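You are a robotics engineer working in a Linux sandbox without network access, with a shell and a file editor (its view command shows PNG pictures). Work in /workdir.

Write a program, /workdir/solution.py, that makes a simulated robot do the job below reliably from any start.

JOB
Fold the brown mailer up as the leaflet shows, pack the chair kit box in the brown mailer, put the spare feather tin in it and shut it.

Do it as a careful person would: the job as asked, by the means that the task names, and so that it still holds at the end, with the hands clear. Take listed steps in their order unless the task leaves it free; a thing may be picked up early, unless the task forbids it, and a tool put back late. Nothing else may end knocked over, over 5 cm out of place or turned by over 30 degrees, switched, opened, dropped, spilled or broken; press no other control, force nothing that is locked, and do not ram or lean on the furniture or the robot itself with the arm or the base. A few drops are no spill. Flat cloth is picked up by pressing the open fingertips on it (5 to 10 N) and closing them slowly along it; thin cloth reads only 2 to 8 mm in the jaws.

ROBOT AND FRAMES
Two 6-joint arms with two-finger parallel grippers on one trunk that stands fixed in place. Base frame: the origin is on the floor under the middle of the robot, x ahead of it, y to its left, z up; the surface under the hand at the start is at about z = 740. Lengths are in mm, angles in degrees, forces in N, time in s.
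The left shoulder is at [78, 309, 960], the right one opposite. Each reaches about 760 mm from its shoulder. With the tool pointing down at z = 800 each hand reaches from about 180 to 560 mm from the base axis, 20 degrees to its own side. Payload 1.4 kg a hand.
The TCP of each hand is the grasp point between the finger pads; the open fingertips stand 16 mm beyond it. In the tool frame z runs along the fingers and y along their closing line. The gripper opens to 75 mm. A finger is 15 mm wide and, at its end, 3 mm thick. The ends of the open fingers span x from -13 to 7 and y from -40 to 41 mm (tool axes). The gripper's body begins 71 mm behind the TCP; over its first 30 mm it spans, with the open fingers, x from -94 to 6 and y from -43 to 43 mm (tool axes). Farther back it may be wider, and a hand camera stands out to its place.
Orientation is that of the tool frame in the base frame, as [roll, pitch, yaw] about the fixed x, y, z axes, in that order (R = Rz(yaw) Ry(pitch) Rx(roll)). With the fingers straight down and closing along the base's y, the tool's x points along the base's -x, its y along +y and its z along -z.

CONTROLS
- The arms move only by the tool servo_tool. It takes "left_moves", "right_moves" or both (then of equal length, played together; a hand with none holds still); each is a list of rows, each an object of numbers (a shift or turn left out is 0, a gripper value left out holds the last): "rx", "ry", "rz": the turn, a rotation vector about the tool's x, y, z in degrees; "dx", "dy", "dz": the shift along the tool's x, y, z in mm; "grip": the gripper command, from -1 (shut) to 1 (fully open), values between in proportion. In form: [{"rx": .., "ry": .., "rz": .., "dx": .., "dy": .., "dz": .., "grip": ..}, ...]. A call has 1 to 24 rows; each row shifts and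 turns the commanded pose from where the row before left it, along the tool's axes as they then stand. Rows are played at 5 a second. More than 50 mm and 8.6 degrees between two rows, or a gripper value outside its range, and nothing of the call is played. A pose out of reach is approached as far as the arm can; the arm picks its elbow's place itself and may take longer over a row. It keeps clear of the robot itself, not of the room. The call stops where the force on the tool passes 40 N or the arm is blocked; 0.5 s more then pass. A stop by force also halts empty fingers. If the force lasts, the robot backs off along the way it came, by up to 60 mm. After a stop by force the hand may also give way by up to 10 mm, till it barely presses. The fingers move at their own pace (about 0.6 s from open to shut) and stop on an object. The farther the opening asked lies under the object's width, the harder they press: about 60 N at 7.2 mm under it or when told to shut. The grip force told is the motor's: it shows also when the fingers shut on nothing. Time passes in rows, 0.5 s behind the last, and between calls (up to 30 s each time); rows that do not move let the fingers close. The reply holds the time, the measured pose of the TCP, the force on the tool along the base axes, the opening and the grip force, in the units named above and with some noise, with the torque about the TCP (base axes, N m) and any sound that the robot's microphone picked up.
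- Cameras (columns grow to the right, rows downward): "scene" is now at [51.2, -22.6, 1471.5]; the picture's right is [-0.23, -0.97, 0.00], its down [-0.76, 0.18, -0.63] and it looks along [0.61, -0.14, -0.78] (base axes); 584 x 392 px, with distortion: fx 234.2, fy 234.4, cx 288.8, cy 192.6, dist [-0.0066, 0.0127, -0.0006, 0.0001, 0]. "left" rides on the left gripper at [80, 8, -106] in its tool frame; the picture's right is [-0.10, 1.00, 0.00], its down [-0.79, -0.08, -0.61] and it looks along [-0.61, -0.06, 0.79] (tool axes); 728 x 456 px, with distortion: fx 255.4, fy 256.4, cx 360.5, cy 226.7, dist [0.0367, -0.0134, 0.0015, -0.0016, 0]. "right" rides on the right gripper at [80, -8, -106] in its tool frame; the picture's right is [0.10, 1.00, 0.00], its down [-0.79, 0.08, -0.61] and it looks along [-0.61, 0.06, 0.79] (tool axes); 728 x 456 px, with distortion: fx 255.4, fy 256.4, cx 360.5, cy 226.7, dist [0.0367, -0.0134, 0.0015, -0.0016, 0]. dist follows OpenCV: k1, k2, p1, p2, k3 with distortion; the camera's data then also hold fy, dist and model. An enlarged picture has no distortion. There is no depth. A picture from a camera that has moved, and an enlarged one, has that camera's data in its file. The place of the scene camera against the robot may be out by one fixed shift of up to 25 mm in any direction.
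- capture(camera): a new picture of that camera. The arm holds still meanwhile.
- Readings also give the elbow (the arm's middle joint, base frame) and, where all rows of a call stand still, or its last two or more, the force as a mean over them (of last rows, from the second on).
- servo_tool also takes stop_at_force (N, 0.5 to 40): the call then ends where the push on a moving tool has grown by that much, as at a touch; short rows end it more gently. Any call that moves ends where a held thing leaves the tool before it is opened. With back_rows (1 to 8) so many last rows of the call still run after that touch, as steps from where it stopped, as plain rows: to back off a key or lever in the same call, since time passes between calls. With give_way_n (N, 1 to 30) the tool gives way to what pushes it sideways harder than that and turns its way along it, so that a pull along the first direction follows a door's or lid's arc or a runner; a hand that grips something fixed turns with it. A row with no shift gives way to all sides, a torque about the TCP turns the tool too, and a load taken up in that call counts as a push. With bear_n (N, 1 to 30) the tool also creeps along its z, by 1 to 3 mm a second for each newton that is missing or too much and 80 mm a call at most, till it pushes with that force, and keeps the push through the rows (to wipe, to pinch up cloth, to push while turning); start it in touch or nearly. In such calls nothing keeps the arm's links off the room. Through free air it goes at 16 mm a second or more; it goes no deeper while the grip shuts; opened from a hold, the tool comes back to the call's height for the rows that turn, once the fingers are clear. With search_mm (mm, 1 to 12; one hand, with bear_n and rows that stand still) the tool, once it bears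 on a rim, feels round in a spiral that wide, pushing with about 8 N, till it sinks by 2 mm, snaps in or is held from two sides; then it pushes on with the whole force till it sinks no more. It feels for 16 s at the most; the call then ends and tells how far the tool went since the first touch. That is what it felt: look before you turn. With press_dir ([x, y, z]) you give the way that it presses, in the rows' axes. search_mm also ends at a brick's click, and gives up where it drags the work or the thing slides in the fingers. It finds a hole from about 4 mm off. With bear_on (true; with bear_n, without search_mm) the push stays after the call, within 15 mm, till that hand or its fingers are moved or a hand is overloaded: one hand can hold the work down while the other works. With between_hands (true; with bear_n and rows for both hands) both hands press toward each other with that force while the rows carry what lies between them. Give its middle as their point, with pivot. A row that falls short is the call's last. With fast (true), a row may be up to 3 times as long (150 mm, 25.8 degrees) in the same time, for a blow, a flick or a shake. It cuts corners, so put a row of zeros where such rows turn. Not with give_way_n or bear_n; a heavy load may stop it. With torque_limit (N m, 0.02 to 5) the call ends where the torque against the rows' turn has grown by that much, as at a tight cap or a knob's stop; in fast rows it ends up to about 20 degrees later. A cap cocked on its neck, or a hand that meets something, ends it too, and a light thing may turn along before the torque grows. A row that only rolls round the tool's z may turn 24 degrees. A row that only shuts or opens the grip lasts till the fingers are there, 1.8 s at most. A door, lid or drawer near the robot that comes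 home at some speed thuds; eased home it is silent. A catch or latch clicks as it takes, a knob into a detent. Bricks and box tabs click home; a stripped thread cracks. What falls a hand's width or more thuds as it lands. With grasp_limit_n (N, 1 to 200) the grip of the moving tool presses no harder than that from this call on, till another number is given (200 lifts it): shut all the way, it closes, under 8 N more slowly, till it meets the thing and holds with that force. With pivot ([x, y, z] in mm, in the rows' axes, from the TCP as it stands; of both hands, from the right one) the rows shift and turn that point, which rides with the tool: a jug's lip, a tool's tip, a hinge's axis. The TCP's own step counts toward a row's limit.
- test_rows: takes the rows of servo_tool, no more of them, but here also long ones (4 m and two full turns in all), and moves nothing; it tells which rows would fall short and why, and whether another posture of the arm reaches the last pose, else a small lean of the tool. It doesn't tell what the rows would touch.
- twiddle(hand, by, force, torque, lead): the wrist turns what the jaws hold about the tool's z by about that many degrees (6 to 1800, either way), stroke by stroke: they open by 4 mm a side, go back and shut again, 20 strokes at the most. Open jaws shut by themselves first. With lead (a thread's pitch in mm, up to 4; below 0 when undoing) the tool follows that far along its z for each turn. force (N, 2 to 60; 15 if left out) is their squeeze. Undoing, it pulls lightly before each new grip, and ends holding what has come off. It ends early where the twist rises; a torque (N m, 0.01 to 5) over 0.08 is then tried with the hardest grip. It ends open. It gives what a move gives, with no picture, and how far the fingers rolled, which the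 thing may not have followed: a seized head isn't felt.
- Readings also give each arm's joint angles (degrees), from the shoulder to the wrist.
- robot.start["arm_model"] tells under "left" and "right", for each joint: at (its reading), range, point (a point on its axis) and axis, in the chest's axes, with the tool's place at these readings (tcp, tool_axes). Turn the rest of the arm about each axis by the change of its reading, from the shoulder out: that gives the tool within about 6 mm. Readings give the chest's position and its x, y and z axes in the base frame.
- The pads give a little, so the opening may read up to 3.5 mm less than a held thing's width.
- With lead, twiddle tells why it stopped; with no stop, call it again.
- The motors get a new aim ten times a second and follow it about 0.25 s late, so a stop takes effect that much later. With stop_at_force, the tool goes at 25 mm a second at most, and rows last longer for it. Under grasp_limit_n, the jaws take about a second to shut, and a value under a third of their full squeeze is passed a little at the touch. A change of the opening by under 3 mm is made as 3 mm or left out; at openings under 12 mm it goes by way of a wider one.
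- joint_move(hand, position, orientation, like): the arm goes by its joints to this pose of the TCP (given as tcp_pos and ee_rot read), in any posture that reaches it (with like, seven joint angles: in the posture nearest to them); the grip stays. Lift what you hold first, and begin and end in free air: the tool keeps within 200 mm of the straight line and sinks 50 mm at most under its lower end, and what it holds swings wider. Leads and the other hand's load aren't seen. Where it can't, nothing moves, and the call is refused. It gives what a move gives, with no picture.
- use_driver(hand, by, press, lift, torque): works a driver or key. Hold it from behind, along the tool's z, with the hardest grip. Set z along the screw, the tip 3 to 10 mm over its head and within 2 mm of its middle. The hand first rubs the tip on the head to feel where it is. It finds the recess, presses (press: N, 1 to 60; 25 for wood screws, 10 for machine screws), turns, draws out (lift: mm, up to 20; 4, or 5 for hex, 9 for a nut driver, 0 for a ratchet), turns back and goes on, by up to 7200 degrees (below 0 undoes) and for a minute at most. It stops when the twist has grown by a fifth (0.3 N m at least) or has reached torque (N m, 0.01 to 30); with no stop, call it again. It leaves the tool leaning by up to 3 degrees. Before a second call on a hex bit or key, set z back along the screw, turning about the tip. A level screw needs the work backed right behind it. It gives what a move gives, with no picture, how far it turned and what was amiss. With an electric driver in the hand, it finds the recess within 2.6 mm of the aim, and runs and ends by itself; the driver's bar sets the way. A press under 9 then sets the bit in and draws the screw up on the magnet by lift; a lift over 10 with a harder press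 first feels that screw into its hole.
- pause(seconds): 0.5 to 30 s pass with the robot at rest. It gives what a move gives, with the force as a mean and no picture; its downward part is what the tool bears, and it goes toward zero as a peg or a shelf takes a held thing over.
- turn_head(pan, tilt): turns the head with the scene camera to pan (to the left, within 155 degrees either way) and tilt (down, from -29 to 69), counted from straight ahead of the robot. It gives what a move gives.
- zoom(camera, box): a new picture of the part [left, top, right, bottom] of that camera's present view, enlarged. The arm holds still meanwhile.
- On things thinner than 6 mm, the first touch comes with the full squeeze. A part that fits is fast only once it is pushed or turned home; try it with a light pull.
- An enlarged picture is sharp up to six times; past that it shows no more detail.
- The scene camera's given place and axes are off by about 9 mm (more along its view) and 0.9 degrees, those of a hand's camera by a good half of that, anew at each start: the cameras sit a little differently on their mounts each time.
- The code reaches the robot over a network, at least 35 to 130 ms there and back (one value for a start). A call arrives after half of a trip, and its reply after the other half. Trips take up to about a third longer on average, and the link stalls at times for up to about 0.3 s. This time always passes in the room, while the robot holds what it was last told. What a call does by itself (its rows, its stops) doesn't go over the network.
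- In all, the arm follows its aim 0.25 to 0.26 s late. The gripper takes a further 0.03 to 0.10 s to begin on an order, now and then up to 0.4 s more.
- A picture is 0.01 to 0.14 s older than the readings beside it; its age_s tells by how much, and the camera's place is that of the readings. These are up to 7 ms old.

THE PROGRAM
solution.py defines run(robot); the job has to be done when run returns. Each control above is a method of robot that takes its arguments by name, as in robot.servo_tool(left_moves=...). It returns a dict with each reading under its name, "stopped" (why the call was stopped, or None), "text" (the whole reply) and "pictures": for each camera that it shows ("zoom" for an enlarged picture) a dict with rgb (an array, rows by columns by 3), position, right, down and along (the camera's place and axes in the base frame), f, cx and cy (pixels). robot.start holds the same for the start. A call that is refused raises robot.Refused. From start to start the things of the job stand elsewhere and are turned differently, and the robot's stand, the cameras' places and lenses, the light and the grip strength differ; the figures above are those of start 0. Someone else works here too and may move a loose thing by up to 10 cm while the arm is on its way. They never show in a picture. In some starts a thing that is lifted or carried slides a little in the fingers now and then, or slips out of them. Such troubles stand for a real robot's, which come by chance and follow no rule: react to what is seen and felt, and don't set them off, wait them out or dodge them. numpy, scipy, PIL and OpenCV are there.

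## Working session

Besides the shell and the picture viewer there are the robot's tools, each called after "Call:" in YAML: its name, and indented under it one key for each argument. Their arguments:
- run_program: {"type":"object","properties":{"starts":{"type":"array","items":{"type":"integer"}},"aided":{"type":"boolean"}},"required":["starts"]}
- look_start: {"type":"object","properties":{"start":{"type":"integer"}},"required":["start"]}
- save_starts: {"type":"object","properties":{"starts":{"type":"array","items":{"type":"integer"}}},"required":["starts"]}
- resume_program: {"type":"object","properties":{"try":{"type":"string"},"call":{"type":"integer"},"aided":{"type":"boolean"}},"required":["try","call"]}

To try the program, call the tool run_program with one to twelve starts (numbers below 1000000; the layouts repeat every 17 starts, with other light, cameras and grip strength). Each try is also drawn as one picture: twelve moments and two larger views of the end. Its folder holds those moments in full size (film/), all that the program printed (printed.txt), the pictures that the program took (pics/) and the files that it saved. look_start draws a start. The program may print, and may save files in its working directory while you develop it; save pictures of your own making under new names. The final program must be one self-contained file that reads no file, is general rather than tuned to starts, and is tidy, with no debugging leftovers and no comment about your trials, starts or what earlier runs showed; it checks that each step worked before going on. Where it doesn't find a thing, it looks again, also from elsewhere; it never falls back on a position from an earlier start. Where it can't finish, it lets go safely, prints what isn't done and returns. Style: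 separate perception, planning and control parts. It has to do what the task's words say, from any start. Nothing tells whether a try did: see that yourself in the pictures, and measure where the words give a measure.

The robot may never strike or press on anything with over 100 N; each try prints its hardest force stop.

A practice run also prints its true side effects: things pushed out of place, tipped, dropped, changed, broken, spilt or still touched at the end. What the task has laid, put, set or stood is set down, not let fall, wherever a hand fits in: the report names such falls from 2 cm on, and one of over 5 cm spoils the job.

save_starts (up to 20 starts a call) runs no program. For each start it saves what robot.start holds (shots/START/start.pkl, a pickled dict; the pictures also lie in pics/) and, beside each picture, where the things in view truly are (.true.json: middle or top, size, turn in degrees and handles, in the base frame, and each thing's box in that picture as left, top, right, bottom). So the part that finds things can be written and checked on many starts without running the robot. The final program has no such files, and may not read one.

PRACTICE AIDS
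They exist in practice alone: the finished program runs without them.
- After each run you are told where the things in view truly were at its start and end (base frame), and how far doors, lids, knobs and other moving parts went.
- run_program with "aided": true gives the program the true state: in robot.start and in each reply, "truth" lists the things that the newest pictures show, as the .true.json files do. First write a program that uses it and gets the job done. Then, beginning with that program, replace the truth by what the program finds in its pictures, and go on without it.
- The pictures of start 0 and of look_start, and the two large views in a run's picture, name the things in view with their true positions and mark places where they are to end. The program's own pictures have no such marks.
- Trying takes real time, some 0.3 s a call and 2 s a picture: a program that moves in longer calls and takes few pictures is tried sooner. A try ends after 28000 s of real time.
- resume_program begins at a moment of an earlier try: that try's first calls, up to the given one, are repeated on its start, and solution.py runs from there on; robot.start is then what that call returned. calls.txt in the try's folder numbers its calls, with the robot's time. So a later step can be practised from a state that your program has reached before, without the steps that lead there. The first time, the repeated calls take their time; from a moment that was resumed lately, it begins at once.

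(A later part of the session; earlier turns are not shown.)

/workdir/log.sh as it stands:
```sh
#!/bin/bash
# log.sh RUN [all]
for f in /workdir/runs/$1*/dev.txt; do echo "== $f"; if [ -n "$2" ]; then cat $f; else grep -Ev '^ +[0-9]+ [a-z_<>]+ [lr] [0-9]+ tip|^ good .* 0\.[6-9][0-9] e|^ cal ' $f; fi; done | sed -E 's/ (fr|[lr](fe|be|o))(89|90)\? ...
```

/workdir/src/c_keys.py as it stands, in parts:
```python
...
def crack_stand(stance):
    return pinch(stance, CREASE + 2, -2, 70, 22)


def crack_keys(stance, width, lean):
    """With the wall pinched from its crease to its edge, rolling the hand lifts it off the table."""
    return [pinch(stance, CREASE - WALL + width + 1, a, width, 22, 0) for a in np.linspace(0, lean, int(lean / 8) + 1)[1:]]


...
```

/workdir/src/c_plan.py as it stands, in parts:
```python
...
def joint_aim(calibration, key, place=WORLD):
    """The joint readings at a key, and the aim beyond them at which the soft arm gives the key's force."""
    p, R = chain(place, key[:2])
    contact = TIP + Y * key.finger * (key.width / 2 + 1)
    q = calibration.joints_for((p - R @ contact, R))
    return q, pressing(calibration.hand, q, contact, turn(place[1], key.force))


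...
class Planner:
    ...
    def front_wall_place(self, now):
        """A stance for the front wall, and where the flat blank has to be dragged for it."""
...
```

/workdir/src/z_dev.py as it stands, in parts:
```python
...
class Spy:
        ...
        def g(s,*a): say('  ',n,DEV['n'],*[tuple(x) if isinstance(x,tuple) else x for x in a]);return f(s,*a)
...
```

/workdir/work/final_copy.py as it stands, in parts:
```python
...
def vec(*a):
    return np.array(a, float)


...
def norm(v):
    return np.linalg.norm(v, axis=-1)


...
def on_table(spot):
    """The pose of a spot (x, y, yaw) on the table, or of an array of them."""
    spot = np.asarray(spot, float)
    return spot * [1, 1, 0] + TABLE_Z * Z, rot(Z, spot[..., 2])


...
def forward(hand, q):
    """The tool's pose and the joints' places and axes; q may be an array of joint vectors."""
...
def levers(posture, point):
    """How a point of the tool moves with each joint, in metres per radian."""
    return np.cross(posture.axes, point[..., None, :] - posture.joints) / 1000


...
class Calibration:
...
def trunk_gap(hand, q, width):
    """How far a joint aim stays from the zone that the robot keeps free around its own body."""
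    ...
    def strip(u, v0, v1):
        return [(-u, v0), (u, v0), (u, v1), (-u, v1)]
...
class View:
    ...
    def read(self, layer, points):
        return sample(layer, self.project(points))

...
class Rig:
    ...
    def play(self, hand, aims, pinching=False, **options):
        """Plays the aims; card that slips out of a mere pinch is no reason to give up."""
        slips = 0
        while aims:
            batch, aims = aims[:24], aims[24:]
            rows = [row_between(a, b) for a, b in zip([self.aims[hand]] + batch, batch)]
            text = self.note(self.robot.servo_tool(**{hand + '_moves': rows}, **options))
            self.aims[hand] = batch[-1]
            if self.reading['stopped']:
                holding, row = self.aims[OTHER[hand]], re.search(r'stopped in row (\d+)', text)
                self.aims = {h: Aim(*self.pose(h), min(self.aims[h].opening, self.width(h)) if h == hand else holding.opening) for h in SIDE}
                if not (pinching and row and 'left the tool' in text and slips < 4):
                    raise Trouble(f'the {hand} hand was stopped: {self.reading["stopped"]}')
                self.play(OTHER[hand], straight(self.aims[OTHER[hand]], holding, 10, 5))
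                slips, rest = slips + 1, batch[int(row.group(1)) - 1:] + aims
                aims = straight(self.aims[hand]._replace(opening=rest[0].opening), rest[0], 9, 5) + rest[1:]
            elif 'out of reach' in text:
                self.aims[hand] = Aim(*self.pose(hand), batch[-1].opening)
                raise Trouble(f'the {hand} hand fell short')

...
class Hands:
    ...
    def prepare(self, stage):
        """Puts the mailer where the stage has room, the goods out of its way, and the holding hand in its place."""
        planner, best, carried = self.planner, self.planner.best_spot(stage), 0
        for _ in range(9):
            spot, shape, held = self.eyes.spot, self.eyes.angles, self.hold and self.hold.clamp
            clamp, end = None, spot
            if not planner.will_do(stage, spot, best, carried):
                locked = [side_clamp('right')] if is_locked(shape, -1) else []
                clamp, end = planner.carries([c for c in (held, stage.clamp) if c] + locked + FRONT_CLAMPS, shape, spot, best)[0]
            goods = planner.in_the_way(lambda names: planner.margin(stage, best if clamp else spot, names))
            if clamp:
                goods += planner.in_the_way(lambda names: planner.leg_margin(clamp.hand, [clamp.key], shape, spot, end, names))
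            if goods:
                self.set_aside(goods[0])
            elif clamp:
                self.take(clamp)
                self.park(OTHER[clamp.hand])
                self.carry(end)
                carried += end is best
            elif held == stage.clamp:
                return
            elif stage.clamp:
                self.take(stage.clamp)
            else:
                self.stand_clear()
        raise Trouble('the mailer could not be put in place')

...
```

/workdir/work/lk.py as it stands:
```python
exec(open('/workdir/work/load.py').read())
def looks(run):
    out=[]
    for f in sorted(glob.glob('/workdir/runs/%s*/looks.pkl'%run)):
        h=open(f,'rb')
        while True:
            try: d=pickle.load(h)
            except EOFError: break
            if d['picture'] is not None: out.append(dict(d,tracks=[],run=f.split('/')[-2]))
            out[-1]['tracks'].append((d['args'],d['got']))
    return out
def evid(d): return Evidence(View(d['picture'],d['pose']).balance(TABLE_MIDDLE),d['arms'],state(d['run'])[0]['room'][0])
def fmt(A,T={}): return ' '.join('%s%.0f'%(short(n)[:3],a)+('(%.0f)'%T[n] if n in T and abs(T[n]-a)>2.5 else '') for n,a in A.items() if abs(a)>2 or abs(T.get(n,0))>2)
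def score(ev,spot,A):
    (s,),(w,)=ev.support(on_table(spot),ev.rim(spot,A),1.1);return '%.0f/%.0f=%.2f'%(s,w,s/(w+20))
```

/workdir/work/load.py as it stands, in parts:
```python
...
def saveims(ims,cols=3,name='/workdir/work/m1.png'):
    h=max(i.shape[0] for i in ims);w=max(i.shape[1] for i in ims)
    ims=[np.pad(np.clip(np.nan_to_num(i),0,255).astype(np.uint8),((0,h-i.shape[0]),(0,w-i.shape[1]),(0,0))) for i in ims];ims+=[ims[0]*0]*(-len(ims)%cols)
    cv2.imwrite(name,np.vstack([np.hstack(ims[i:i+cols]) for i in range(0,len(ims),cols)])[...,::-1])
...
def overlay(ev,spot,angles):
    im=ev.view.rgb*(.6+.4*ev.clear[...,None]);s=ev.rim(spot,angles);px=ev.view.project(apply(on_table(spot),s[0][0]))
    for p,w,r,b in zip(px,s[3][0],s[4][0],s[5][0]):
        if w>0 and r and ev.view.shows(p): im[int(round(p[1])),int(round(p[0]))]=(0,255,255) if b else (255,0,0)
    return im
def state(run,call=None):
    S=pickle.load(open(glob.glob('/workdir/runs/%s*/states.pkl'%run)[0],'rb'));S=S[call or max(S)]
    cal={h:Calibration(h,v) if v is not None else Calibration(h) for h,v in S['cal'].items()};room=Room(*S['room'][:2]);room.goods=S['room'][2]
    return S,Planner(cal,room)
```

```bash
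cd /workdir; cat > brief.sh <<'E'
#!/bin/bash
# brief.sh RUN : steps, troubles, stops
for f in /workdir/runs/$1*/dev.txt; do echo "== $f"; python - $f <<'P'
import sys,re
out=[];last=''
for l in open(sys.argv[1]):
    l=l.strip()
    if l.startswith('STEP'): w=l.split();out.append('[%s@%s]'%(w[1],w[w.index('call')+1]))
    elif l.startswith('look'):
        last=l;e=re.search(r'e\[(.*?)\]',l);bad=[m for m in re.findall(r'([a-z]+)(-?\d+)\((-?\d+)\)',l) if abs(int(m[1])-int(m[2]))>9]
        fit=max(float(x.split(':')[0]) for x in l.split()[2].split('/')) if ':' in l.split()[2] else 0
        if bad or fit<.36 or e and max(abs(float(x)) for x in e.group(1).split())>3.5: out.append('{%s %.2f %s %s}'%(l.split()[1],fit,e.group(0) if e else '',' '.join('%s%s(%s)'%m for m in bad)))
    elif l.startswith('TROUBLE'): out.append('\n  '+re.sub(r'\(the readings.*one','',l)[:230]+'\n ')
    elif l.startswith('>>'): out.append('click' if 'click' in l else 'slip@'+l.split()[1] if 'left the tool' in l else '' if 'stopped' in l or 'reach' in l else l[:80])
    elif l.startswith('set_aside'): out.append('aside-'+l.split()[-1])
    elif l.startswith('carry'): out.append('C')
    elif l.startswith(('END','GAVE','survey','Trace','File')) or 'Error' in l: out.append('\n'+re.sub(r'array|\(|\)|\'','',l)[:170]+'\n')
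print(re.sub(r'\n\s*\n','\n',' '.join(out)).strip())
P
done
E
chmod +x brief.sh; ./brief.sh 106
```

```text
== /workdir/runs/106_start37/dev.txt
survey [296.8 -156.3 5.4] leaflet [494 298 -2] table [185 -545] {kit: [283.5, 313.5, -79 ], tin: [299.5, 151.5, 0 ]}
 [0@8] [1@37] [2@63] [2@87]  
  TROUBLE 91 the right hand was stopped: stopped in row 14 (right hand): the force on the tool passed its limit at 40 N  ['roll_front_wall', 'move', 'move', 'play', 'play']
  [2@96]  
  TROUBLE 99 the right hand was stopped: stopped in row 15 (right hand): the force on the tool passed its limit at 40 N  ['roll_front_wall', 'move', 'move', 'play', 'play']
  [2@105] [2@111] [2@118] [2@125] [3@133] C [4@169] [5@182] C [6@190] aside-tin C click [7@233] [8@250] C [9@259] C click {275 0.46 e[0.1 -0.6 0.4] li107(96)} [10@275] [11@284] C aside-kit [11@302] aside-kit [11@313] aside-kit [11@324] aside-kit [11@335] aside-kit 
END 346 839.5 real 935 [350 -88 30] e[0.3 -0.9 0.1] fr90? ba89? li-22? tu65? lfe90? lbe90? lo90? lt82? li97? lw3? rfe90 rbe90? ro90 rt82 ri97
== /workdir/runs/106_start45/dev.txt
survey [277.9 -303.3 3.3] leaflet [456 166 2] table [125 -695] {kit: [366 , 220.5, -1 ], tin: [361 , -19.5, 0 ]}
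 [0@8] [1@49] [2@77]  
  TROUBLE 95 the right hand fell short ['crack_front_wall', 'grip', 'play', 'play']
  [2@101]  
  TROUBLE 109 the right hand fell short ['crack_front_wall', 'grip', 'play', 'play']
  [2@115] [2@121] [2@127] [2@133] [3@141] aside-tin aside-tin C C {196 0.28 e[-5.6 -8.5 -3.1] } 
  TROUBLE 196 the mailer does not look as expected ['lever_under_lid', 'look', 'look']
  {203 0.25 e[11.4 -5.4 2.9] } [3@207] C {221 0.34 e[1 -1.5 0.5] } [4@240] C [5@255] C [6@263] C {265 0.58 e[-0.5 -1 1 ] lbe-26(-39)} {275 0.44 e[0.3 -0.6 0.3] lbe-26(-38)} slip@278 slip@279 
  TROUBLE 279 the left hand was stopped: stopped in row 2 (right hand): the held thing left the tool; the commanded pose is now the measured one ['move', 'move', 'play', 'play', 'play', 'play']
  {282 0.30 e[2.3 1.6 0.5] fr67(81) ro4(90) rt0(70) ri0(109)} {290 0.28 e[2.3 1.6 0.5] ro4(90) rt0(70) ri0(109)} 
GAVE UP the mailer does not look as expected
END 290 651.2 real 756 [373 -133 1] e[2.3 1.6 0.5] fr67? ba90? li5 lbe-26? lw-11? rfe9990 rbe90 ro490 rt070 ri0109
== /workdir/runs/106_start47/dev.txt
survey [346.2 -95.5 46.7] leaflet [544 316 0] table [195 -545] {kit: [372.5, 298.5, -69 ], tin: [316.5, 186 , 0 ]}
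 [0@8] [1@38] [2@65]  
  TROUBLE 82 the right hand was stopped: stopped in row 2 (right hand): the force on the tool passed its limit at 40 N  ['crack_front_wall', 'grip', 'play', 'play']
  [2@87]  
  TROUBLE 98 the right hand was stopped: stopped in row 5 (right hand): the force on the tool passed its limit at 40 N  ['crack_front_wall', 'grip', 'play', 'play']
  [2@103] [2@109] [2@115] [2@121] [3@129] C [4@177] [5@190] C [6@198]  
  TROUBLE 214 the right hand fell short ['move', 'move', 'play', 'play']
   {217 0.46 e[0.4 0.6 0 ] fr70(82) ro5(90) rt0(80) ri0(99)} {225 0.30 e[0.4 0.6 0 ] ro5(90) rt0(80) ri0(99)} 
GAVE UP the mailer does not look as expected
END 225 513.5 real 602 [360 -130 -7] e[0.4 0.6 0 ] fr70? ba89? li4? tu-2 lbe-38? lw-4? rfe88 rbe88 ro590 rt080 ri099
== /workdir/runs/106_start49/dev.txt
survey [268.1 -243.1 23.6] leaflet [428 198 2] table [110 -645] {kit: [338.5, 222 , -72 ], tin: [204.5, 102 , 0 ]}
 [0@8] [1@45] [2@86]  
  TROUBLE 99 the right hand fell short ['crack_front_wall', 'grip', 'play', 'play']
  [2@105] [2@123] [2@129] [2@135] [3@143] C C {173 0.32 e[0.4 -2.2 -0.5] } [4@192] C [5@207] C C [6@217] C C slip@235 click  
  TROUBLE 240 the right hand fell short ['move', 'move', 'play', 'play']
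   {247 0.24 e[-1.2 -0.9 -2 ] fr57(89) ro5(90) rt0(82) ri0(97)} {255 0.28 e[-5.4 21 -5 ] fr57(89) ro5(90) rt0(82) ri0(97)} 
GAVE UP the mailer does not look as expected
END 255 585.0 real 682 [340 -130 6] e[-5.4 21 -5 ] fr5789 ba92? lbe-30? rfe90 rbe8589 ro590 rt082 ri097
```

```bash
cd /workdir; s(){ ./log.sh $1 all | awk -v a=$2 -v b=$3 '{n=0; for(i=1;i<=NF;i++) if($i ~ /^[0-9]+$/){n=$i+0;break}} ($1=="STEP"){n=$(NF-3)+0} n>=a && n<=b'; }; declare -f s > s.sh; s 106_start37 64 100; s 106_start45 78 110
```

```text
 64 approach r 13 tip [2 1 35] lead [-2 -1 -2] 0.4 F [0 1 0] w 74.9
 look 65 0.69:119 [297 -156 5] e[0 0 -0] 
 67 place_blank r 31 tip [108 -10 60] lead [1 -1 3] 0.4 F [1 -1 -1] w 74.9
 look 68 0.65:183 [370 -164 6] e[-0.2 -0.8 0 ] 
 69 park r 13 tip [-167 -324 242] lead [0 -1 2] 0.3 F [-0 -0 -1] w 74.9
 70 approach l 22 tip [-87 60 46] lead [1 0 -2] 0.1 F [2 -5 0] w 69.8
 look 71 0.72:159 [370 -164 6] e[0.6 -0.8 0 ] 
 72 crack_front_wall l 17 tip [-89 63 -2] lead [-31 76 -68] 15.9 F [-1 3 24] w 69.8
 73 crack_front_wall l 6 tip [-88 63 -3] lead [-32 76 -67] 15.9 F [-1 1 24] w 63.2
 74 crack_front_wall l 2 tip [-88 63 -3] lead [-32 76 -68] 16.0 F [-1 2 24] w 63.2
 75 crack_front_wall l 7 tip [-84 62 12] lead [-18 56 -70] 12.2 F [1 -0 23] w 61.6
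 77 crack_front_wall l 2 tip [-88 61 14] lead [-14 57 -72] 11.8 F [-0 -0 24] w 69.4
 78 crack_front_wall l 6 tip [-87 63 7] lead [1 -3 4] 0.9 F [0 1 -2] w 70.2
 79 crack_front_wall l 14 tip [-87 63 -2] lead [-33 76 -68] 15.8 F [-2 4 25] w 70.2
 80 crack_front_wall l 6 tip [-88 64 -2] lead [-32 75 -68] 15.6 F [-2 2 24] w 62.4
 81 crack_front_wall l 2 tip [-88 64 -2] lead [-32 75 -68] 15.6 F [-2 2 25] w 62.4
 82 crack_front_wall l 12 tip [-80 61 19] lead [-11 46 -76] 10.6 F [-1 4 22] w 60.1
 84 crack_front_wall l 2 tip [-83 61 21] lead [-8 47 -78] 11.3 F [2 -1 21] w 69.0
 85 crack_front_wall l 6 tip [-87 61 8] lead [1 -1 3] 0.6 F [3 -6 -2] w 70.2
 86 crack_front_wall l 2 tip [-86 60 71] lead [1 -0 2] 0.2 F [0 0 -1] w 70.2
 look 87 0.69:154/0.65:149 [368 -164 7] e[0.4 -0.8 -0.4] fr19
STEP 2 fold the front wall up call 87 t=151.8 real 165 
 88 park l 22 tip [-51 705 243] lead [1 1 2] 0.6 F [-0 -0 -2] w 70.2
 89 approach r 9 tip [-83 -62 77] lead [2 2 -2] 0.2 F [1 -3 -2] w 74.9
 look 90 0.70:213 [368 -164 7] e[0.4 -0.8 -0.7] fr19
 >> 91 stopped in row 14 (right hand): the force on the tool passed its limit at 40 N (the readings are from after the stop); the commanded pose is now the measured one
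 91 roll_front_wall r 24 tip [-76 -59 8] lead [0 0 0] 0.0 F [1 -1 0] w 69.4
TROUBLE 91 the right hand was stopped: stopped in row 14 (right hand): the force on the tool passed its limit at 40 N (the readings are from after the stop); the commanded pose is 
 recover 91
 92 back_off r 10 tip [-82 -79 75] lead [4 -1 4] 1.7 F [0 -0 -1] w 74.9
 look 93 0.67:219 [374 -160 6] e[-0.6 -1 -0.1] fr23
 94 park r 8 tip [-170 -325 245] lead [-1 -3 -1] 1.5 F [3 -3 -1] w 74.9
 look 95 0.68:264 [374 -160 6] e[-0.6 -1 -0.1] fr23
 good 96 kit [284 314 -79] 0.92 e[1.1 -2.1 0.6]
 good 96 tin [300 152 0] 0.84 e[0.9 -1.2 -0 ]
STEP 2 fold the front wall up call 96 t=171.2 real 187 
 97 approach r 19 tip [-84 -62 71] lead [4 2 3] 1.8 F [1 -1 1] w 74.9
 look 98 0.69:168 [374 -160 6] e[-0.6 -1 -0.1] fr23
 >> 99 stopped in row 15 (right hand): the force on the tool passed its limit at 40 N (the readings are from after the stop); the commanded pose is now the measured one
 99 roll_front_wall r 24 tip [-79 -64 7] lead [-0 0 0] 0.0 F [0 0 0] w 65.1
TROUBLE 99 the right hand was stopped: stopped in row 15 (right hand): the force on the tool passed its limit at 40 N (the readings are from after the stop); the commanded pose is 
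 recover 99
 100 back_off r 10 tip [-83 -52 75] lead [2 1 5] 1.2 F [1 0 -1] w 74.9
 78 approach r 13 tip [0 -0 33] lead [-0 0 -0] 0.4 F [3 -1 -1] w 75.0
 look 79 0.71:149 [279 -304 3] e[0.8 -0.8 0 ] 
 81 place_blank r 30 tip [47 -97 61] lead [1 -2 2] 0.6 F [-0 0 -0] w 75.0
 look 82 0.71:165 [300 -355 4] e[0.3 -0.2 0.1] 
 83 approach r 6 tip [2 -0 34] lead [-2 0 -1] 0.1 F [2 -2 0] w 75.0
 look 84 0.72:153 [300 -355 4] e[0.3 -0.2 -0.2] 
 86 place_blank r 26 tip [33 -55 62] lead [1 -2 1] 0.4 F [0 -0 -0] w 75.0
 look 87 0.72:154 [319 -392 6] e[0.7 -0.1 0.1] 
 88 approach r 11 tip [-84 -61 45] lead [-1 1 -2] 0.4 F [-0 -0 1] w 70.0
 look 89 0.75:197 [319 -392 6] e[0.7 -0.1 0.1] 
 90 crack_front_wall r 9 tip [-86 -62 1] lead [-17 4 -24] 4.4 F [1 0 19] w 70.0
 91 crack_front_wall r 6 tip [-86 -62 2] lead [-17 3 -24] 4.5 F [0 -2 20] w 62.3
 92 crack_front_wall r 2 tip [-86 -62 2] lead [-17 3 -24] 4.5 F [-1 -0 18] w 62.3
 93 crack_front_wall r 7 tip [-82 -62 14] lead [2 -7 -32] 3.6 F [-4 0 19] w 62.0
 >> 95 right hand out of reach, approached as far as the arm can: row 1 (row 1: the arm can't take that pose from this posture; short by 0.0 mm and 5.0 degrees)
 95 crack_front_wall r 2 tip [-86 -58 18] lead [-0 -0 -0] 0.0 F [0 0 2] w 69.5
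TROUBLE 95 the right hand fell short ['crack_front_wall', 'grip', 'play', 'play']
 recover 95
 96 back_off r 10 tip [-59 -80 50] lead [-4 9 37] 0.5 F [-0 -2 -2] w 74.6
 look 97 0.72:183 [323 -392 7] e[0.5 -0.4 0.7] fr13(6)
 98 park r 5 tip [-99 -120 205] lead [-6 7 37] 0.4 F [-2 4 -2] w 74.6
 99 park r 2 tip [-106 -113 242] lead [1 -0 1] 0.4 F [-0 1 -2] w 74.6
 look 100 0.75:241 [323 -392 7] e[0.5 -0.4 0.7] fr3(6)
 good 101 kit [366 220 -1] 0.93 e[-2.8 -1.7 0.7]
 good 101 tin [361 -20 0] 0.84 e[-2.2 -0.7 0 ]
STEP 2 fold the front wall up call 101 t=157.2 real 175 
 102 approach r 5 tip [-87 -63 46] lead [1 3 -3] 0.3 F [0 -2 -0] w 70.6
 look 103 0.75:201 [323 -392 7] e[0.5 -0.4 0.7] fr3(6)
 104 crack_front_wall r 9 tip [-88 -64 1] lead [-15 6 -24] 4.5 F [3 -2 20] w 70.4
 105 crack_front_wall r 6 tip [-87 -64 2] lead [-17 6 -24] 4.6 F [-1 -3 19] w 62.9
 106 crack_front_wall r 2 tip [-87 -63 1] lead [-16 5 -24] 4.5 F [-0 -3 19] w 61.8
 107 crack_front_wall r 7 tip [-83 -64 14] lead [3 -5 -33] 3.4 F [-1 -1 18] w 61.8
 >> 109 right hand out of reach, approached as far as the arm can: row 1 (row 1: the arm can't take that pose from this posture; short by 0.0 mm and 4.0 degrees)
 109 crack_front_wall r 2 tip [-88 -58 19] lead [-0 0 0] 0.0 F [-2 1 2] w 70.0
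TROUBLE 109 the right hand fell short ['crack_front_wall', 'grip', 'play', 'play']
 recover 109
 110 back_off r 10 tip [-62 -81 50] lead [-3 10 38] 0.8 F [-1 -1 -2] w 75.0
```

```bash
cd /workdir; . s.sh; s 106_start47 66 99;  s 106_start49 90 100; grep -h "out of reach" runs/106*/dev.txt | cut -c1-220
```

```text
 66 approach l 21 tip [-2 2 33] lead [2 -2 -0] 0.3 F [1 7 1] w 75.0
 look 67 0.62:128 [347 -95 47] e[0.8 0 0 ] 
 69 place_blank l 30 tip [-59 25 57] lead [-1 -2 6] 0.7 F [0 2 -0] w 75.0
 look 70 0.52:71 [309 -113 47] e[0.4 -0.1 -0.5] 
 71 park l 21 tip [414 511 243] lead [1 0 0] 0.3 F [5 -0 3] w 75.0
 72 approach r 10 tip [-86 -38 44] lead [0 3 -3] 0.2 F [1 -1 2] w 70.0
 look 73 0.77:169 [309 -113 47] e[0.4 -0.1 -0.5] 
 74 crack_front_wall r 11 tip [-88 -35 1] lead [-36 14 -22] 7.7 F [-0 -1 25] w 70.0
 75 crack_front_wall r 6 tip [-88 -36 1] lead [-36 14 -22] 7.9 F [-0 -2 24] w 62.4
 76 crack_front_wall r 2 tip [-88 -36 1] lead [-36 14 -22] 7.9 F [-2 -2 24] w 62.2
 77 crack_front_wall r 7 tip [-81 -37 15] lead [-6 0 -31] 2.0 F [-2 -2 20] w 62.0
 79 crack_front_wall r 2 tip [-84 -37 16] lead [-3 0 -33] 1.9 F [0 -1 22] w 69.4
 80 crack_front_wall r 4 tip [-87 -34 8] lead [2 -1 2] 0.8 F [-0 -0 -2] w 70.0
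 81 crack_front_wall r 8 tip [-87 -36 2] lead [-37 14 -22] 7.8 F [-2 -2 25] w 70.0
 >> 82 stopped in row 2 (right hand): the force on the tool passed its limit at 40 N (the readings are from after the stop); the commanded pose is now the measured one
 82 crack_front_wall r 6 tip [-83 -35 4] lead [-0 -0 0] 0.0 F [1 -1 -0] w 67.0
TROUBLE 82 the right hand was stopped: stopped in row 2 (right hand): the force on the tool passed its limit at 40 N (the readings are from after the stop); the commanded pose is n
 recover 82
 83 back_off r 10 tip [-87 -34 75] lead [2 -1 4] 0.8 F [0 1 -1] w 74.8
 look 84 0.76:175 [310 -112 47] e[0.2 -0.3 0.5] fr-1(7)
 85 park r 9 tip [-365 -181 247] lead [-3 -4 -3] 0.7 F [1 5 -3] w 74.8
 look 86 0.76:226 [310 -112 47] e[0.2 -0.3 0.5] fr1(7)
 good 87 kit [372 298 -69] 0.88 e[0.3 0.5 -0.7]
 good 87 tin [316 186 0] 0.79 e[-0.1 -0.3 -0 ]
STEP 2 fold the front wall up call 87 t=135.4 real 151 
 88 approach r 10 tip [-86 -36 39] lead [1 1 3] 0.8 F [3 -3 -0] w 70.0
 look 89 0.78:168 [310 -112 47] e[0.2 -0.3 0.5] fr1(7)
 90 crack_front_wall r 11 tip [-89 -35 1] lead [-35 14 -22] 7.4 F [-3 -1 26] w 69.6
 91 crack_front_wall r 6 tip [-88 -34 1] lead [-36 12 -22] 7.7 F [-1 -2 26] w 62.8
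 92 crack_front_wall r 2 tip [-88 -34 1] lead [-36 12 -22] 7.7 F [-1 -1 25] w 62.8
 93 crack_front_wall r 7 tip [-81 -36 15] lead [-6 -0 -31] 2.0 F [-2 -1 23] w 62.2
 95 crack_front_wall r 2 tip [-85 -36 17] lead [-2 -0 -33] 1.6 F [2 -2 23] w 69.4
 96 crack_front_wall r 4 tip [-89 -36 6] lead [3 1 4] 1.3 F [2 -0 0] w 70.2
 97 crack_front_wall r 8 tip [-90 -35 1] lead [-34 14 -22] 7.4 F [-2 -3 26] w 70.0
 >> 98 stopped in row 5 (right hand): the force on the tool passed its limit at 40 N (the readings are from after the stop); the commanded pose is now the measured one
 98 crack_front_wall r 6 tip [-85 -34 4] lead [0 0 0] 0.0 F [1 -0 1] w 60.4
TROUBLE 98 the right hand was stopped: stopped in row 5 (right hand): the force on the tool passed its limit at 40 N (the readings are from after the stop); the commanded pose is n
 recover 98
 99 back_off r 10 tip [-88 -34 75] lead [1 -0 4] 1.0 F [-0 -0 -2] w 75.0
 90 place_blank r 27 tip [56 -53 60] lead [1 -1 3] 0.3 F [-0 -0 -1] w 75.0
 look 91 0.69:162 [312 -266 26] e[-0 -0 -0.2] 
 92 approach r 11 tip [-86 -61 42] lead [0 1 -0] 0.7 F [-2 2 0] w 69.9
 look 93 0.73:187 [312 -266 26] e[-0 -0 -0.2] 
 94 crack_front_wall r 9 tip [-86 -62 2] lead [-24 13 -17] 5.6 F [-3 0 23] w 69.9
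 95 crack_front_wall r 6 tip [-86 -61 2] lead [-24 13 -17] 5.7 F [-0 0 23] w 64.0
 96 crack_front_wall r 2 tip [-86 -61 2] lead [-24 12 -17] 5.7 F [-2 -0 22] w 64.3
 97 crack_front_wall r 7 tip [-82 -62 15] lead [2 -2 -25] 2.6 F [-2 -0 20] w 63.4
 >> 99 right hand out of reach, approached as far as the arm can: row 1 (row 1: the arm can't take that pose from this posture; short by 0.0 mm and 3.0 degrees)
 99 crack_front_wall r 2 tip [-89 -60 19] lead [0 -0 0] 0.0 F [-1 -2 2] w 69.3
TROUBLE 99 the right hand fell short ['crack_front_wall', 'grip', 'play', 'play']
 recover 99
 100 back_off r 10 tip [-59 -68 57] lead [-5 4 31] 1.4 F [-2 1 -0] w 75.0
 >> 95 right hand out of reach, approached as far as the arm can: row 1 (row 1: the arm can't take that pose from this posture; short by 0.0 mm and 5.0 degrees)
 >> 109 right hand out of reach, approached as far as the arm can: row 1 (row 1: the arm can't take that pose from this posture; short by 0.0 mm and 4.0 degrees)
 >> 214 right hand out of reach, approached as far as the arm can: row 8 (row 8: the arm would meet the robot's body; short by 3.0 mm and 0.0 degrees)
 >> 215 right hand out of reach, approached as far as the arm can: row 6 (row 6: the arm would meet the robot's body; short by 13.0 mm and 0.0 degrees)
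 >> 99 right hand out of reach, approached as far as the arm can: row 1 (row 1: the arm can't take that pose from this posture; short by 0.0 mm and 3.0 degrees)
 >> 240 right hand out of reach, approached as far as the arm can: row 8 (row 8: the arm would meet the robot's body; short by 12.0 mm and 0.0 degrees)
 >> 241 right hand out of reach, approached as far as the arm can: row 6 (row 6: the arm would meet the robot's body; short by 15.0 mm and 0.0 degrees)
```

```bash
cd /workdir/work; cat > t2.py <<'E'
exec(open('lk.py').read())
for run,call,spot in (('106_start45',101,(319,-392,6)),('106_start45',115,None),('106_start49',105,(312,-266,26)),('106_start47',87,None),('106_start37',96,None)):
    S,P=state(run,call);spot=S['spot'] if spot is None else vec(*spot);st,goal=P.front_wall_place(spot);print(run,spot,st,goal,S['angles'])
    for k in (crack_stand(st),crack_keys(st,62,22)[-1],crack_keys(st,62,34)[-1]):
        q,a=joint_aim(P.calibrations[st.hand],k,on_table(spot));J=levers(forward(st.hand,q),forward(st.hand,q).p)
        print('  ',q,a,'trunk %.0f %.0f'%(trunk_gap(st.hand,a,62),trunk_gap(st.hand,a,70)),'N per Nm',norm(np.linalg.pinv(J).T))
E
timeout 500 python t2.py; cd ..; . s.sh; s 106_start45 115 141 | grep -E "look|STEP"; s 106_start49 105 143 | grep -E "look|STEP|crack"
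```

```text
106_start45 [ 319. -392.    6.] Stance(hand='right', v=-60, tilt=10, roll=180) [ 319. -392.    6.] {'front': np.float64(2.6000000000000014)}
   [-55.9  29.8 126.8  32.1  82.9  25.9] [-55.9  33.8 128.3  27.8  87.8  26.2] trunk 15 15 N per Nm [2.9 3.8 1.6 3.2 2.  0.5]
   [-44.9  39.2 110.3  53.7  99.4  41.5] [-44.9  43.3 111.4  45.6 100.8  42.9] trunk 57 54 N per Nm [2.8 3.1 1.7 2.9 2.  0.5]
   [-40.6  47.2  99.8  66.3 105.3  49.6] [-40.6  51.3 100.4  55.9 105.6  51.5] trunk 74 71 N per Nm [2.8 2.9 1.8 2.7 1.9 0.5]
106_start45 [ 326.7 -391.     7.1] Stance(hand='right', v=-60, tilt=10, roll=180) [ 326.7 -391.     7.1] {'front': np.float64(12.4)}
   [-54.3  30.7 125.1  32.9  82.8  26.4] [-54.3  34.8 126.7  28.6  87.7  26.7] trunk 22 22 N per Nm [2.9 3.7 1.7 3.1 2.  0.5]
   [-43.6  40.3 108.3  54.7  99.3  41.7] [-43.6  44.5 109.4  46.7 100.7  43.1] trunk 63 61 N per Nm [2.7 3.1 1.7 2.8 1.9 0.5]
   [-39.4  48.3  97.5  67.5 105.3  49.7] [-39.4  52.5  98.2  57.1 105.5  51.7] trunk 81 78 N per Nm [2.7 2.8 1.8 2.7 1.9 0.5]
106_start49 [ 312. -266.   26.] Stance(hand='right', v=-60, tilt=0, roll=180) [ 312. -266.   26.] {'front': np.float64(-1.4)}
   [-26.6  19.4 142.   19.6  87.9  35.4] [-26.6  23.1 143.9  18.2  92.   35.4] trunk 15 15 N per Nm [3.  4.9 1.6 3.8 2.4 0.6]
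   [-14.7  31.4 122.4  45.9 103.5  49.6] [-14.7  35.2 123.5  39.3 104.2  50.8] trunk 71 68 N per Nm [2.9 3.5 1.6 3.2 2.3 0.6]
   [-10.5  40.7 110.7  59.9 108.6  56.7] [-10.5  44.4 111.3  50.4 108.3  58.5] trunk 95 92 N per Nm [2.9 3.1 1.8 2.9 2.2 0.5]
106_start47 [ 310.  -112.    47.2] Stance(hand='right', v=-35, tilt=0, roll=180) [ 310.  -112.    47.2] {'front': np.float64(1.1)}
   [ 12.7  23.1 136.   20.4  90.1  53.2] [ 12.7  27.6 138.5  20.7  93.8  53.1] trunk 15 15 N per Nm [2.8 4.5 1.7 3.2 1.9 0.6]
   [ 20.5  37.5 111.3  52.1 101.5  62.7] [ 20.5  42.1 112.8  46.  102.6  63.8] trunk 72 72 N per Nm [2.7 3.2 1.7 2.8 1.8 0.5]
   [ 23.3  47.6  97.2  67.8 105.3  67.5] [ 23.3  52.2  98.2  58.6 105.5  69.2] trunk 98 98 N per Nm [2.7 2.8 1.8 2.6 1.8 0.5]
106_start37 [ 374.3 -159.8    6.4] Stance(hand='right', v=-60, tilt=-10, roll=0) [ 374.3 -159.8    6.4] {'front': np.float64(23.1)}
   [ 35.2  21.3 142.3  18.7  99.7 -58.8] [ 35.2  25.2 144.4  18.6  94.  -59. ] trunk 18 14 N per Nm [3.3 4.8 1.8 3.5 2.4 0.6]
   [ 28.5  35.3 118.6  49.5  91.3 -67.8] [ 28.5  39.3 119.8  43.3  87.8 -69.2] trunk 62 58 N per Nm [2.9 3.4 1.7 3.  2.1 0.6]
   [ 26.3  44.9 105.7  64.2  88.7 -72. ] [ 26.3  48.9 106.3  54.9  86.1 -73.9] trunk 87 84 N per Nm [2.8 3.  1.8 2.8 2.1 0.5]
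STEP 2 fold the front wall up call 115 t=182.2 real 204 
 look 117 0.75:213 [327 -391 7] e[0.3 0 -0.3] fr12(9)
 look 121 0.73:225/0.73:225 [327 -390 7] e[0.1 -0.4 0.1] fr21
STEP 2 fold the front wall up call 121 t=209.2 real 228 
 look 123 0.73:216 [327 -390 7] e[0.1 -0.4 0.1] fr21
 look 127 0.72:232/0.71:231 [328 -390 7] e[0.9 -0.4 0.1] fr30
STEP 2 fold the front wall up call 127 t=235.3 real 252 
 look 129 0.70:213 [328 -390 7] e[0.9 0.2 -0.3] fr30
 look 133 0.70:230/0.71:231 [332 -390 8] e[0.7 -0.8 0.4] fr36
STEP 2 fold the front wall up call 133 t=261.9 real 276 
 look 135 0.69:224 [332 -390 8] e[0.7 -0.8 0.4] fr36
 look 141 0.69:236/0.64:221 [331 -389 7] e[0.3 -0 0 ] fr72
STEP 3 fold the back wall up call 141 t=285.0 real 300 
STEP 2 fold the front wall up call 105 t=177.7 real 185 
 look 107 0.75:199 [317 -264 27] e[0.4 -0.5 -0.7] fr-1(7)
 108 crack_front_wall r 10 tip [-88 -62 2] lead [-22 14 -18] 5.7 F [-1 -1 17] w 69.1
 109 crack_front_wall r 6 tip [-87 -62 2] lead [-24 14 -18] 6.1 F [2 -2 17] w 62.4
 110 crack_front_wall r 2 tip [-87 -62 2] lead [-24 14 -18] 6.1 F [-1 -2 18] w 62.4
 111 crack_front_wall r 7 tip [-83 -63 15] lead [2 -1 -26] 2.2 F [-2 -1 17] w 61.9
 113 crack_front_wall r 2 tip [-89 -60 19] lead [8 -3 -30] 3.1 F [-0 0 2] w 69.5
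 114 crack_front_wall r 4 tip [-86 -62 12] lead [1 2 -2] 0.3 F [3 -2 -1] w 69.7
 115 crack_front_wall r 7 tip [-88 -62 2] lead [-23 14 -18] 5.8 F [2 -1 18] w 69.7
 116 crack_front_wall r 6 tip [-88 -61 2] lead [-23 13 -18] 6.0 F [1 -1 17] w 62.4
 117 crack_front_wall r 2 tip [-88 -61 2] lead [-23 13 -18] 6.0 F [0 -1 18] w 62.4
 118 crack_front_wall r 11 tip [-79 -62 20] lead [15 -7 -37] 5.6 F [-0 -2 16] w 61.1
 120 crack_front_wall r 2 tip [-82 -63 23] lead [18 -6 -39] 6.5 F [-0 -1 17] w 69.3
 121 crack_front_wall r 5 tip [-86 -61 13] lead [1 1 -3] 0.2 F [3 -0 -2] w 70.1
 122 crack_front_wall r 2 tip [-86 -61 73] lead [1 1 -1] 0.3 F [2 1 -2] w 70.1
 look 123 0.73:195/0.73:196 [315 -262 26] e[-0.8 -0.3 -0.5] fr25(22)
STEP 2 fold the front wall up call 123 t=220.0 real 229 
 look 125 0.74:197 [315 -262 26] e[-0.8 -0.3 -0.5] fr25(22)
 look 129 0.75:205/0.76:206 [318 -261 26] e[0.2 -0.5 -0.2] fr31
STEP 2 fold the front wall up call 129 t=246.9 real 254 
 look 131 0.75:207 [318 -261 26] e[0.2 -0.7 -0.2] fr31
 look 135 0.74:212/0.74:214 [318 -261 26] e[0.1 -1.1 -0.2] fr44
STEP 2 fold the front wall up call 135 t=265.0 real 270 
 look 137 0.73:210 [318 -260 26] e[0.1 -0.5 -0.2] fr44
 look 143 0.75:222/0.75:222 [318 -260 26] e[0.1 -0.5 -0.2] fr72
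STEP 3 fold the back wall up call 143 t=287.3 real 293 
```

```bash
cd /workdir; . s.sh; s 106_start47 198 222 | grep -v good; s 106_start49 232 246; s 103_start18 223 229
```

```text
 look 198 0.61:176/0.61:177/0.49:142 [355 -134 -7] e[0.3 -0.3 0.3] ba84 tu-2 lbe-38 lw-4(1) rfe88 rbe88
STEP 6 lock the right wall call 198 t=451.7 real 499 
 199 approach r 10 tip [86 -108 65] lead [-1 2 2] 1.2 F [-9 1 2] w 0.0
 200 set_back_wall_upright r 10 tip [55 -89 42] lead [-12 2 8] 3.3 F [7 -2 -2] w 0.0
 202 set_back_wall_upright r 9 tip [87 -117 77] lead [2 -1 5] 1.3 F [-1 1 -1] w 0.0
 look 203 0.59:136 [355 -135 -8] e[0.3 -0.1 -0.6] ba94 tu-2? lbe-38 lw-4(1) rfe88 rbe88
 204 approach r 6 tip [-10 -262 22] lead [2 0 2] 1.5 F [1 1 1] w 0.0
 205 fold_side l 7 tip [-56 70 46] lead [-2 -3 3] 0.9 F [5 -5 -1] w 2.2
 206 fold_side r 7 tip [-9 -224 5] lead [1 3 4] 1.3 F [1 -3 -0] w 0.0
 207 fold_side l 10 tip [-54 67 36] lead [-16 12 -28] 4.2 F [-1 3 11] w 2.2
 look 208 0.56:135 [355 -129 -7] e[0.2 -0.1 0 ] ba92 tu-2? lbe-38 lw-4(1) rfe88 rbe88? ro5 rt0(3) ri0
 210 fold_side r 38 tip [-8 -92 37] lead [-6 1 0] 2.0 F [-4 -3 4] w 22.4
 211 fold_side r 14 tip [4 -100 12] lead [-2 -0 3] 1.2 F [1 1 2] w 9.2
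 212 fold_side r 3 tip [4 -100 12] lead [-2 -1 3] 1.1 F [-0 1 2] w 8.6
 213 fold_side r 12 tip [5 -105 12] lead [-2 -6 1] 4.7 F [-2 -6 10] w 24.4
 >> 214 right hand out of reach, approached as far as the arm can: row 8 (row 8: the arm would meet the robot's body; short by 3.0 mm and 0.0 degrees)
 214 fold_side r 10 tip [-29 -99 60] lead [0 0 -0] 0.0 F [2 -0 -2] w 40.4
TROUBLE 214 the right hand fell short ['move', 'move', 'play', 'play']
 recover 214
 >> 215 right hand out of reach, approached as far as the arm can: row 6 (row 6: the arm would meet the robot's body; short by 13.0 mm and 0.0 degrees)
 215 back_off r 10 tip [-30 -99 61] lead [0 0 0] 0.0 F [2 -0 -0] w 62.4
 216 let_go l 24 tip [-73 63 86] lead [-1 -4 1] 0.5 F [-1 -0 -1] w 72.0
 look 217 0.46:41 [360 -130 -7] e[0.4 0.6 0 ] fr70(82) ba89 li4(0) tu-2? lbe-38? lw-4(1) rfe88 rbe88 ro5(90) rt0(80) ri0(99)
 218 park l 2 tip [-78 63 146] lead [-2 -5 1] 0.6 F [-0 0 -3] w 72.0
 219 park l 19 tip [-224 646 246] lead [-3 -0 -2] 0.2 F [3 5 1] w 72.0
 220 park r 10 tip [-118 -392 245] lead [2 -3 -0] 0.7 F [-2 4 -3] w 62.4
 look 232 0.60:143 [340 -130 6] e[1.8 -1.9 -0 ] ba92 lbe-30(-24) rbe85? ro5 rt0(3) ri0(3)
 234 fold_side r 39 tip [-13 -94 45] lead [-1 3 -7] 1.2 F [-6 -2 4] w 22.5
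 >> 235 stopped in row 15 (right hand): the held thing left the tool; the commanded pose is now the measured one
 236 fold_side l 5 tip [-53 59 37] lead [-11 23 -29] 5.4 F [-2 3 10] w 2.5
 237 fold_side r 15 tip [2 -101 18] lead [0 0 -3] 0.7 F [-5 -2 10] w 9.4
 238 fold_side r 3 tip [2 -101 18] lead [0 0 -3] 0.7 F [-4 -0 5] w 8.6
 >> 239 heard: click
 239 fold_side r 12 tip [5 -107 16] lead [-2 -4 -2] 3.5 F [-1 -7 6] w 24.4
 >> 240 right hand out of reach, approached as far as the arm can: row 8 (row 8: the arm would meet the robot's body; short by 12.0 mm and 0.0 degrees)
 240 fold_side r 10 tip [-21 -98 56] lead [-0 -0 0] 0.0 F [1 -1 -1] w 40.3
TROUBLE 240 the right hand fell short ['move', 'move', 'play', 'play']
 recover 240
 >> 241 right hand out of reach, approached as far as the arm can: row 6 (row 6: the arm would meet the robot's body; short by 15.0 mm and 0.0 degrees)
 241 back_off r 10 tip [-23 -98 55] lead [-0 -0 0] 0.0 F [1 -0 0] w 62.4
 242 let_go l 24 tip [-75 64 82] lead [2 -2 5] 0.9 F [1 0 -4] w 71.8
 223 set_back_wall_upright r 11 tip [54 -88 49] lead [-10 0 2] 3.3 F [5 -1 -1] w 0.9
 >> 225 right hand out of reach, approached as far as the arm can: row 9 (row 9: joint 4 at its end (1 is at the shoulder); short by 6.0 mm and 0.0 degrees)
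 225 set_back_wall_upright r 9 tip [90 -113 77] lead [0 -0 0] 0.0 F [1 1 0] w 0.9
TROUBLE 225 the right hand fell short ['set_back_wall_upright', 'move', 'move', 'play', 'play']
END 225 512.3 real 522 [365 -136 1] e[2 0.7 0.6] ba77(92) li5(-0) lfe-2 lbe-33 lw6(0) rfe88 rw4(0)
```

```bash
cd /workdir; . s.sh; s 106_start45 183 207 | grep -v good; cd work; cat > t2.py <<'E'
exec(open('lk.py').read())
ims=[]
for r,ns in (('106_start45',(192,201,221)),('106_start49',(173,)),('103_start18',(154,))):
  for d in looks(r):
    if d['n'] in ns or (r=='106_start45' and 188<d['n']<193):
        ev=evid(d);a,g=d['tracks'][0];print(r,d['n'],'start',a[0],fmt(a[1]),a[2:],'\n  got',g[2],fmt(g[3]),'%.2f %.0f'%(g[1],g[0]),'truth',d['ts'],fmt(d['ta']),score(ev,d['ts'],{**a[1],**d['ta']}));ims.append(overlay(ev,d['ts'],{**a[1],**d['ta']}))
saveims(ims[:6],2)
E
timeout 500 python t2.py
```

```text
 183 take l 5 tip [-52 43 33] lead [-8 18 -29] 4.5 F [-4 4 9] w 2.4
 look 184 0.61:129 [344 -199 -4] e[-0.6 -1.3 0.6] 
 take 184 ('left', 'front', 45, 20, 0)
 carry 184 [336 -197 -5]
 185 carry l 7 tip [-57 48 34] lead [-12 17 -29] 4.6 F [3 -4 7] w 2.4
 look 186 0.61:132 [341 -195 -5] e[-0.6 -1.4 -0.1] 
 187 approach r 10 tip [201 -159 51] lead [2 -3 -5] 0.2 F [4 -5 -1] w 0.0
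 188 lever_under_lid l 8 tip [-66 58 95] lead [-1 -4 5] 1.0 F [2 -3 -3] w 2.4
 189 lever_under_lid r 11 tip [257 -48 23] lead [1 -1 -7] 0.7 F [5 -3 -3] w 0.0
 190 lever_under_lid l 4 tip [-57 47 37] lead [-3 -2 -2] 1.1 F [-5 7 -0] w 2.4
 191 let_go l 23 tip [-72 46 83] lead [-0 -1 4] 0.2 F [-1 1 -1] w 71.9
 look 196 0.28:53/0.23:43/0.27:52/0.21:39/0.22:44 [341 -195 -5] e[-5.6 -8.5 -3.1] fr70 ba0 li0
TROUBLE 196 the mailer does not look as expected ['lever_under_lid', 'look', 'look']
 recover 196
 197 back_off l 10 tip [-70 65 153] lead [-0 0 3] 0.6 F [3 -5 -1] w 75.0
 198 back_off r 10 tip [229 -95 55] lead [3 -3 2] 0.9 F [-4 4 2] w 0.0
 look 203 0.05:12/0.25:52/0.08:19/0.13:29/0.07:15 [341 -195 -5] e[11.4 -5.4 2.9] fr70
 204 park l 22 tip [-185 717 248] lead [-2 1 -0] 0.2 F [-1 -2 -2] w 75.0
 205 park r 12 tip [-83 -328 244] lead [2 -2 -2] 0.5 F [1 -1 1] w 0.0
 look 206 0.61:244 [329 -191 -7] e[-0.6 -0.8 0.5] fr70
STEP 3 fold the back wall up call 207 t=422.2 real 451 
 take 207 ('left', 'front', 45, 20, 0)
106_start45 192 start [ 340.6 -195.4   -4.8] fro70 bac4 ({'back': 10, 'lid': 1.6, 'front': 15}, (20, 5.333333333333334)) 
  got [ 346.6 -189.2   -0.6] fro66 bac11 0.28 53 truth [ 346.2 -186.9   -1.7] fro72 lid2 bac2 -38/179=-0.19
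106_start45 201 start [ 329.9 -197.8   -6.6] fro70 ({'front': 60}, (12, 4.0)) 
  got [ 329.1 -194.6   -7.2] fro62 0.08 19 truth [ 329.2 -190.    -7.7] fro72 -31/212=-0.13
106_start45 221 start [ 335.4 -196.2   -5.3] fro70 bac4 ({'back': 10, 'lid': 1.6, 'front': 15}, (20, 5.333333333333334)) 
  got [ 351.2 -186.4   -1.1] fro66 bac10 0.34 63 truth [ 350.2 -184.9   -1.7] fro72 -23/175=-0.12
106_start49 173 start [ 325.2 -194.8   -4.1] fro74 bac4 ({'back': 10, 'lid': 1.6, 'front': 15}, (20, 5.333333333333334)) 
  got [ 329.8 -189.6   -0.8] fro71 bac11 0.32 66 truth [ 329.4 -187.4   -0.4] fro72 lid2 bac2 -3/185=-0.02
103_start18 154 start [ 355.4 -142.2    0.9] fro62 bac4 ({'back': 10, 'lid': 1.6, 'front': 15}, (20, 5.333333333333334)) 
  got [ 371.  -131.     2.7] fro54 bac6 0.23 46 truth [ 361.4 -128.8    4.4] fro62 lid2 bac2 -16/173=-0.08
```

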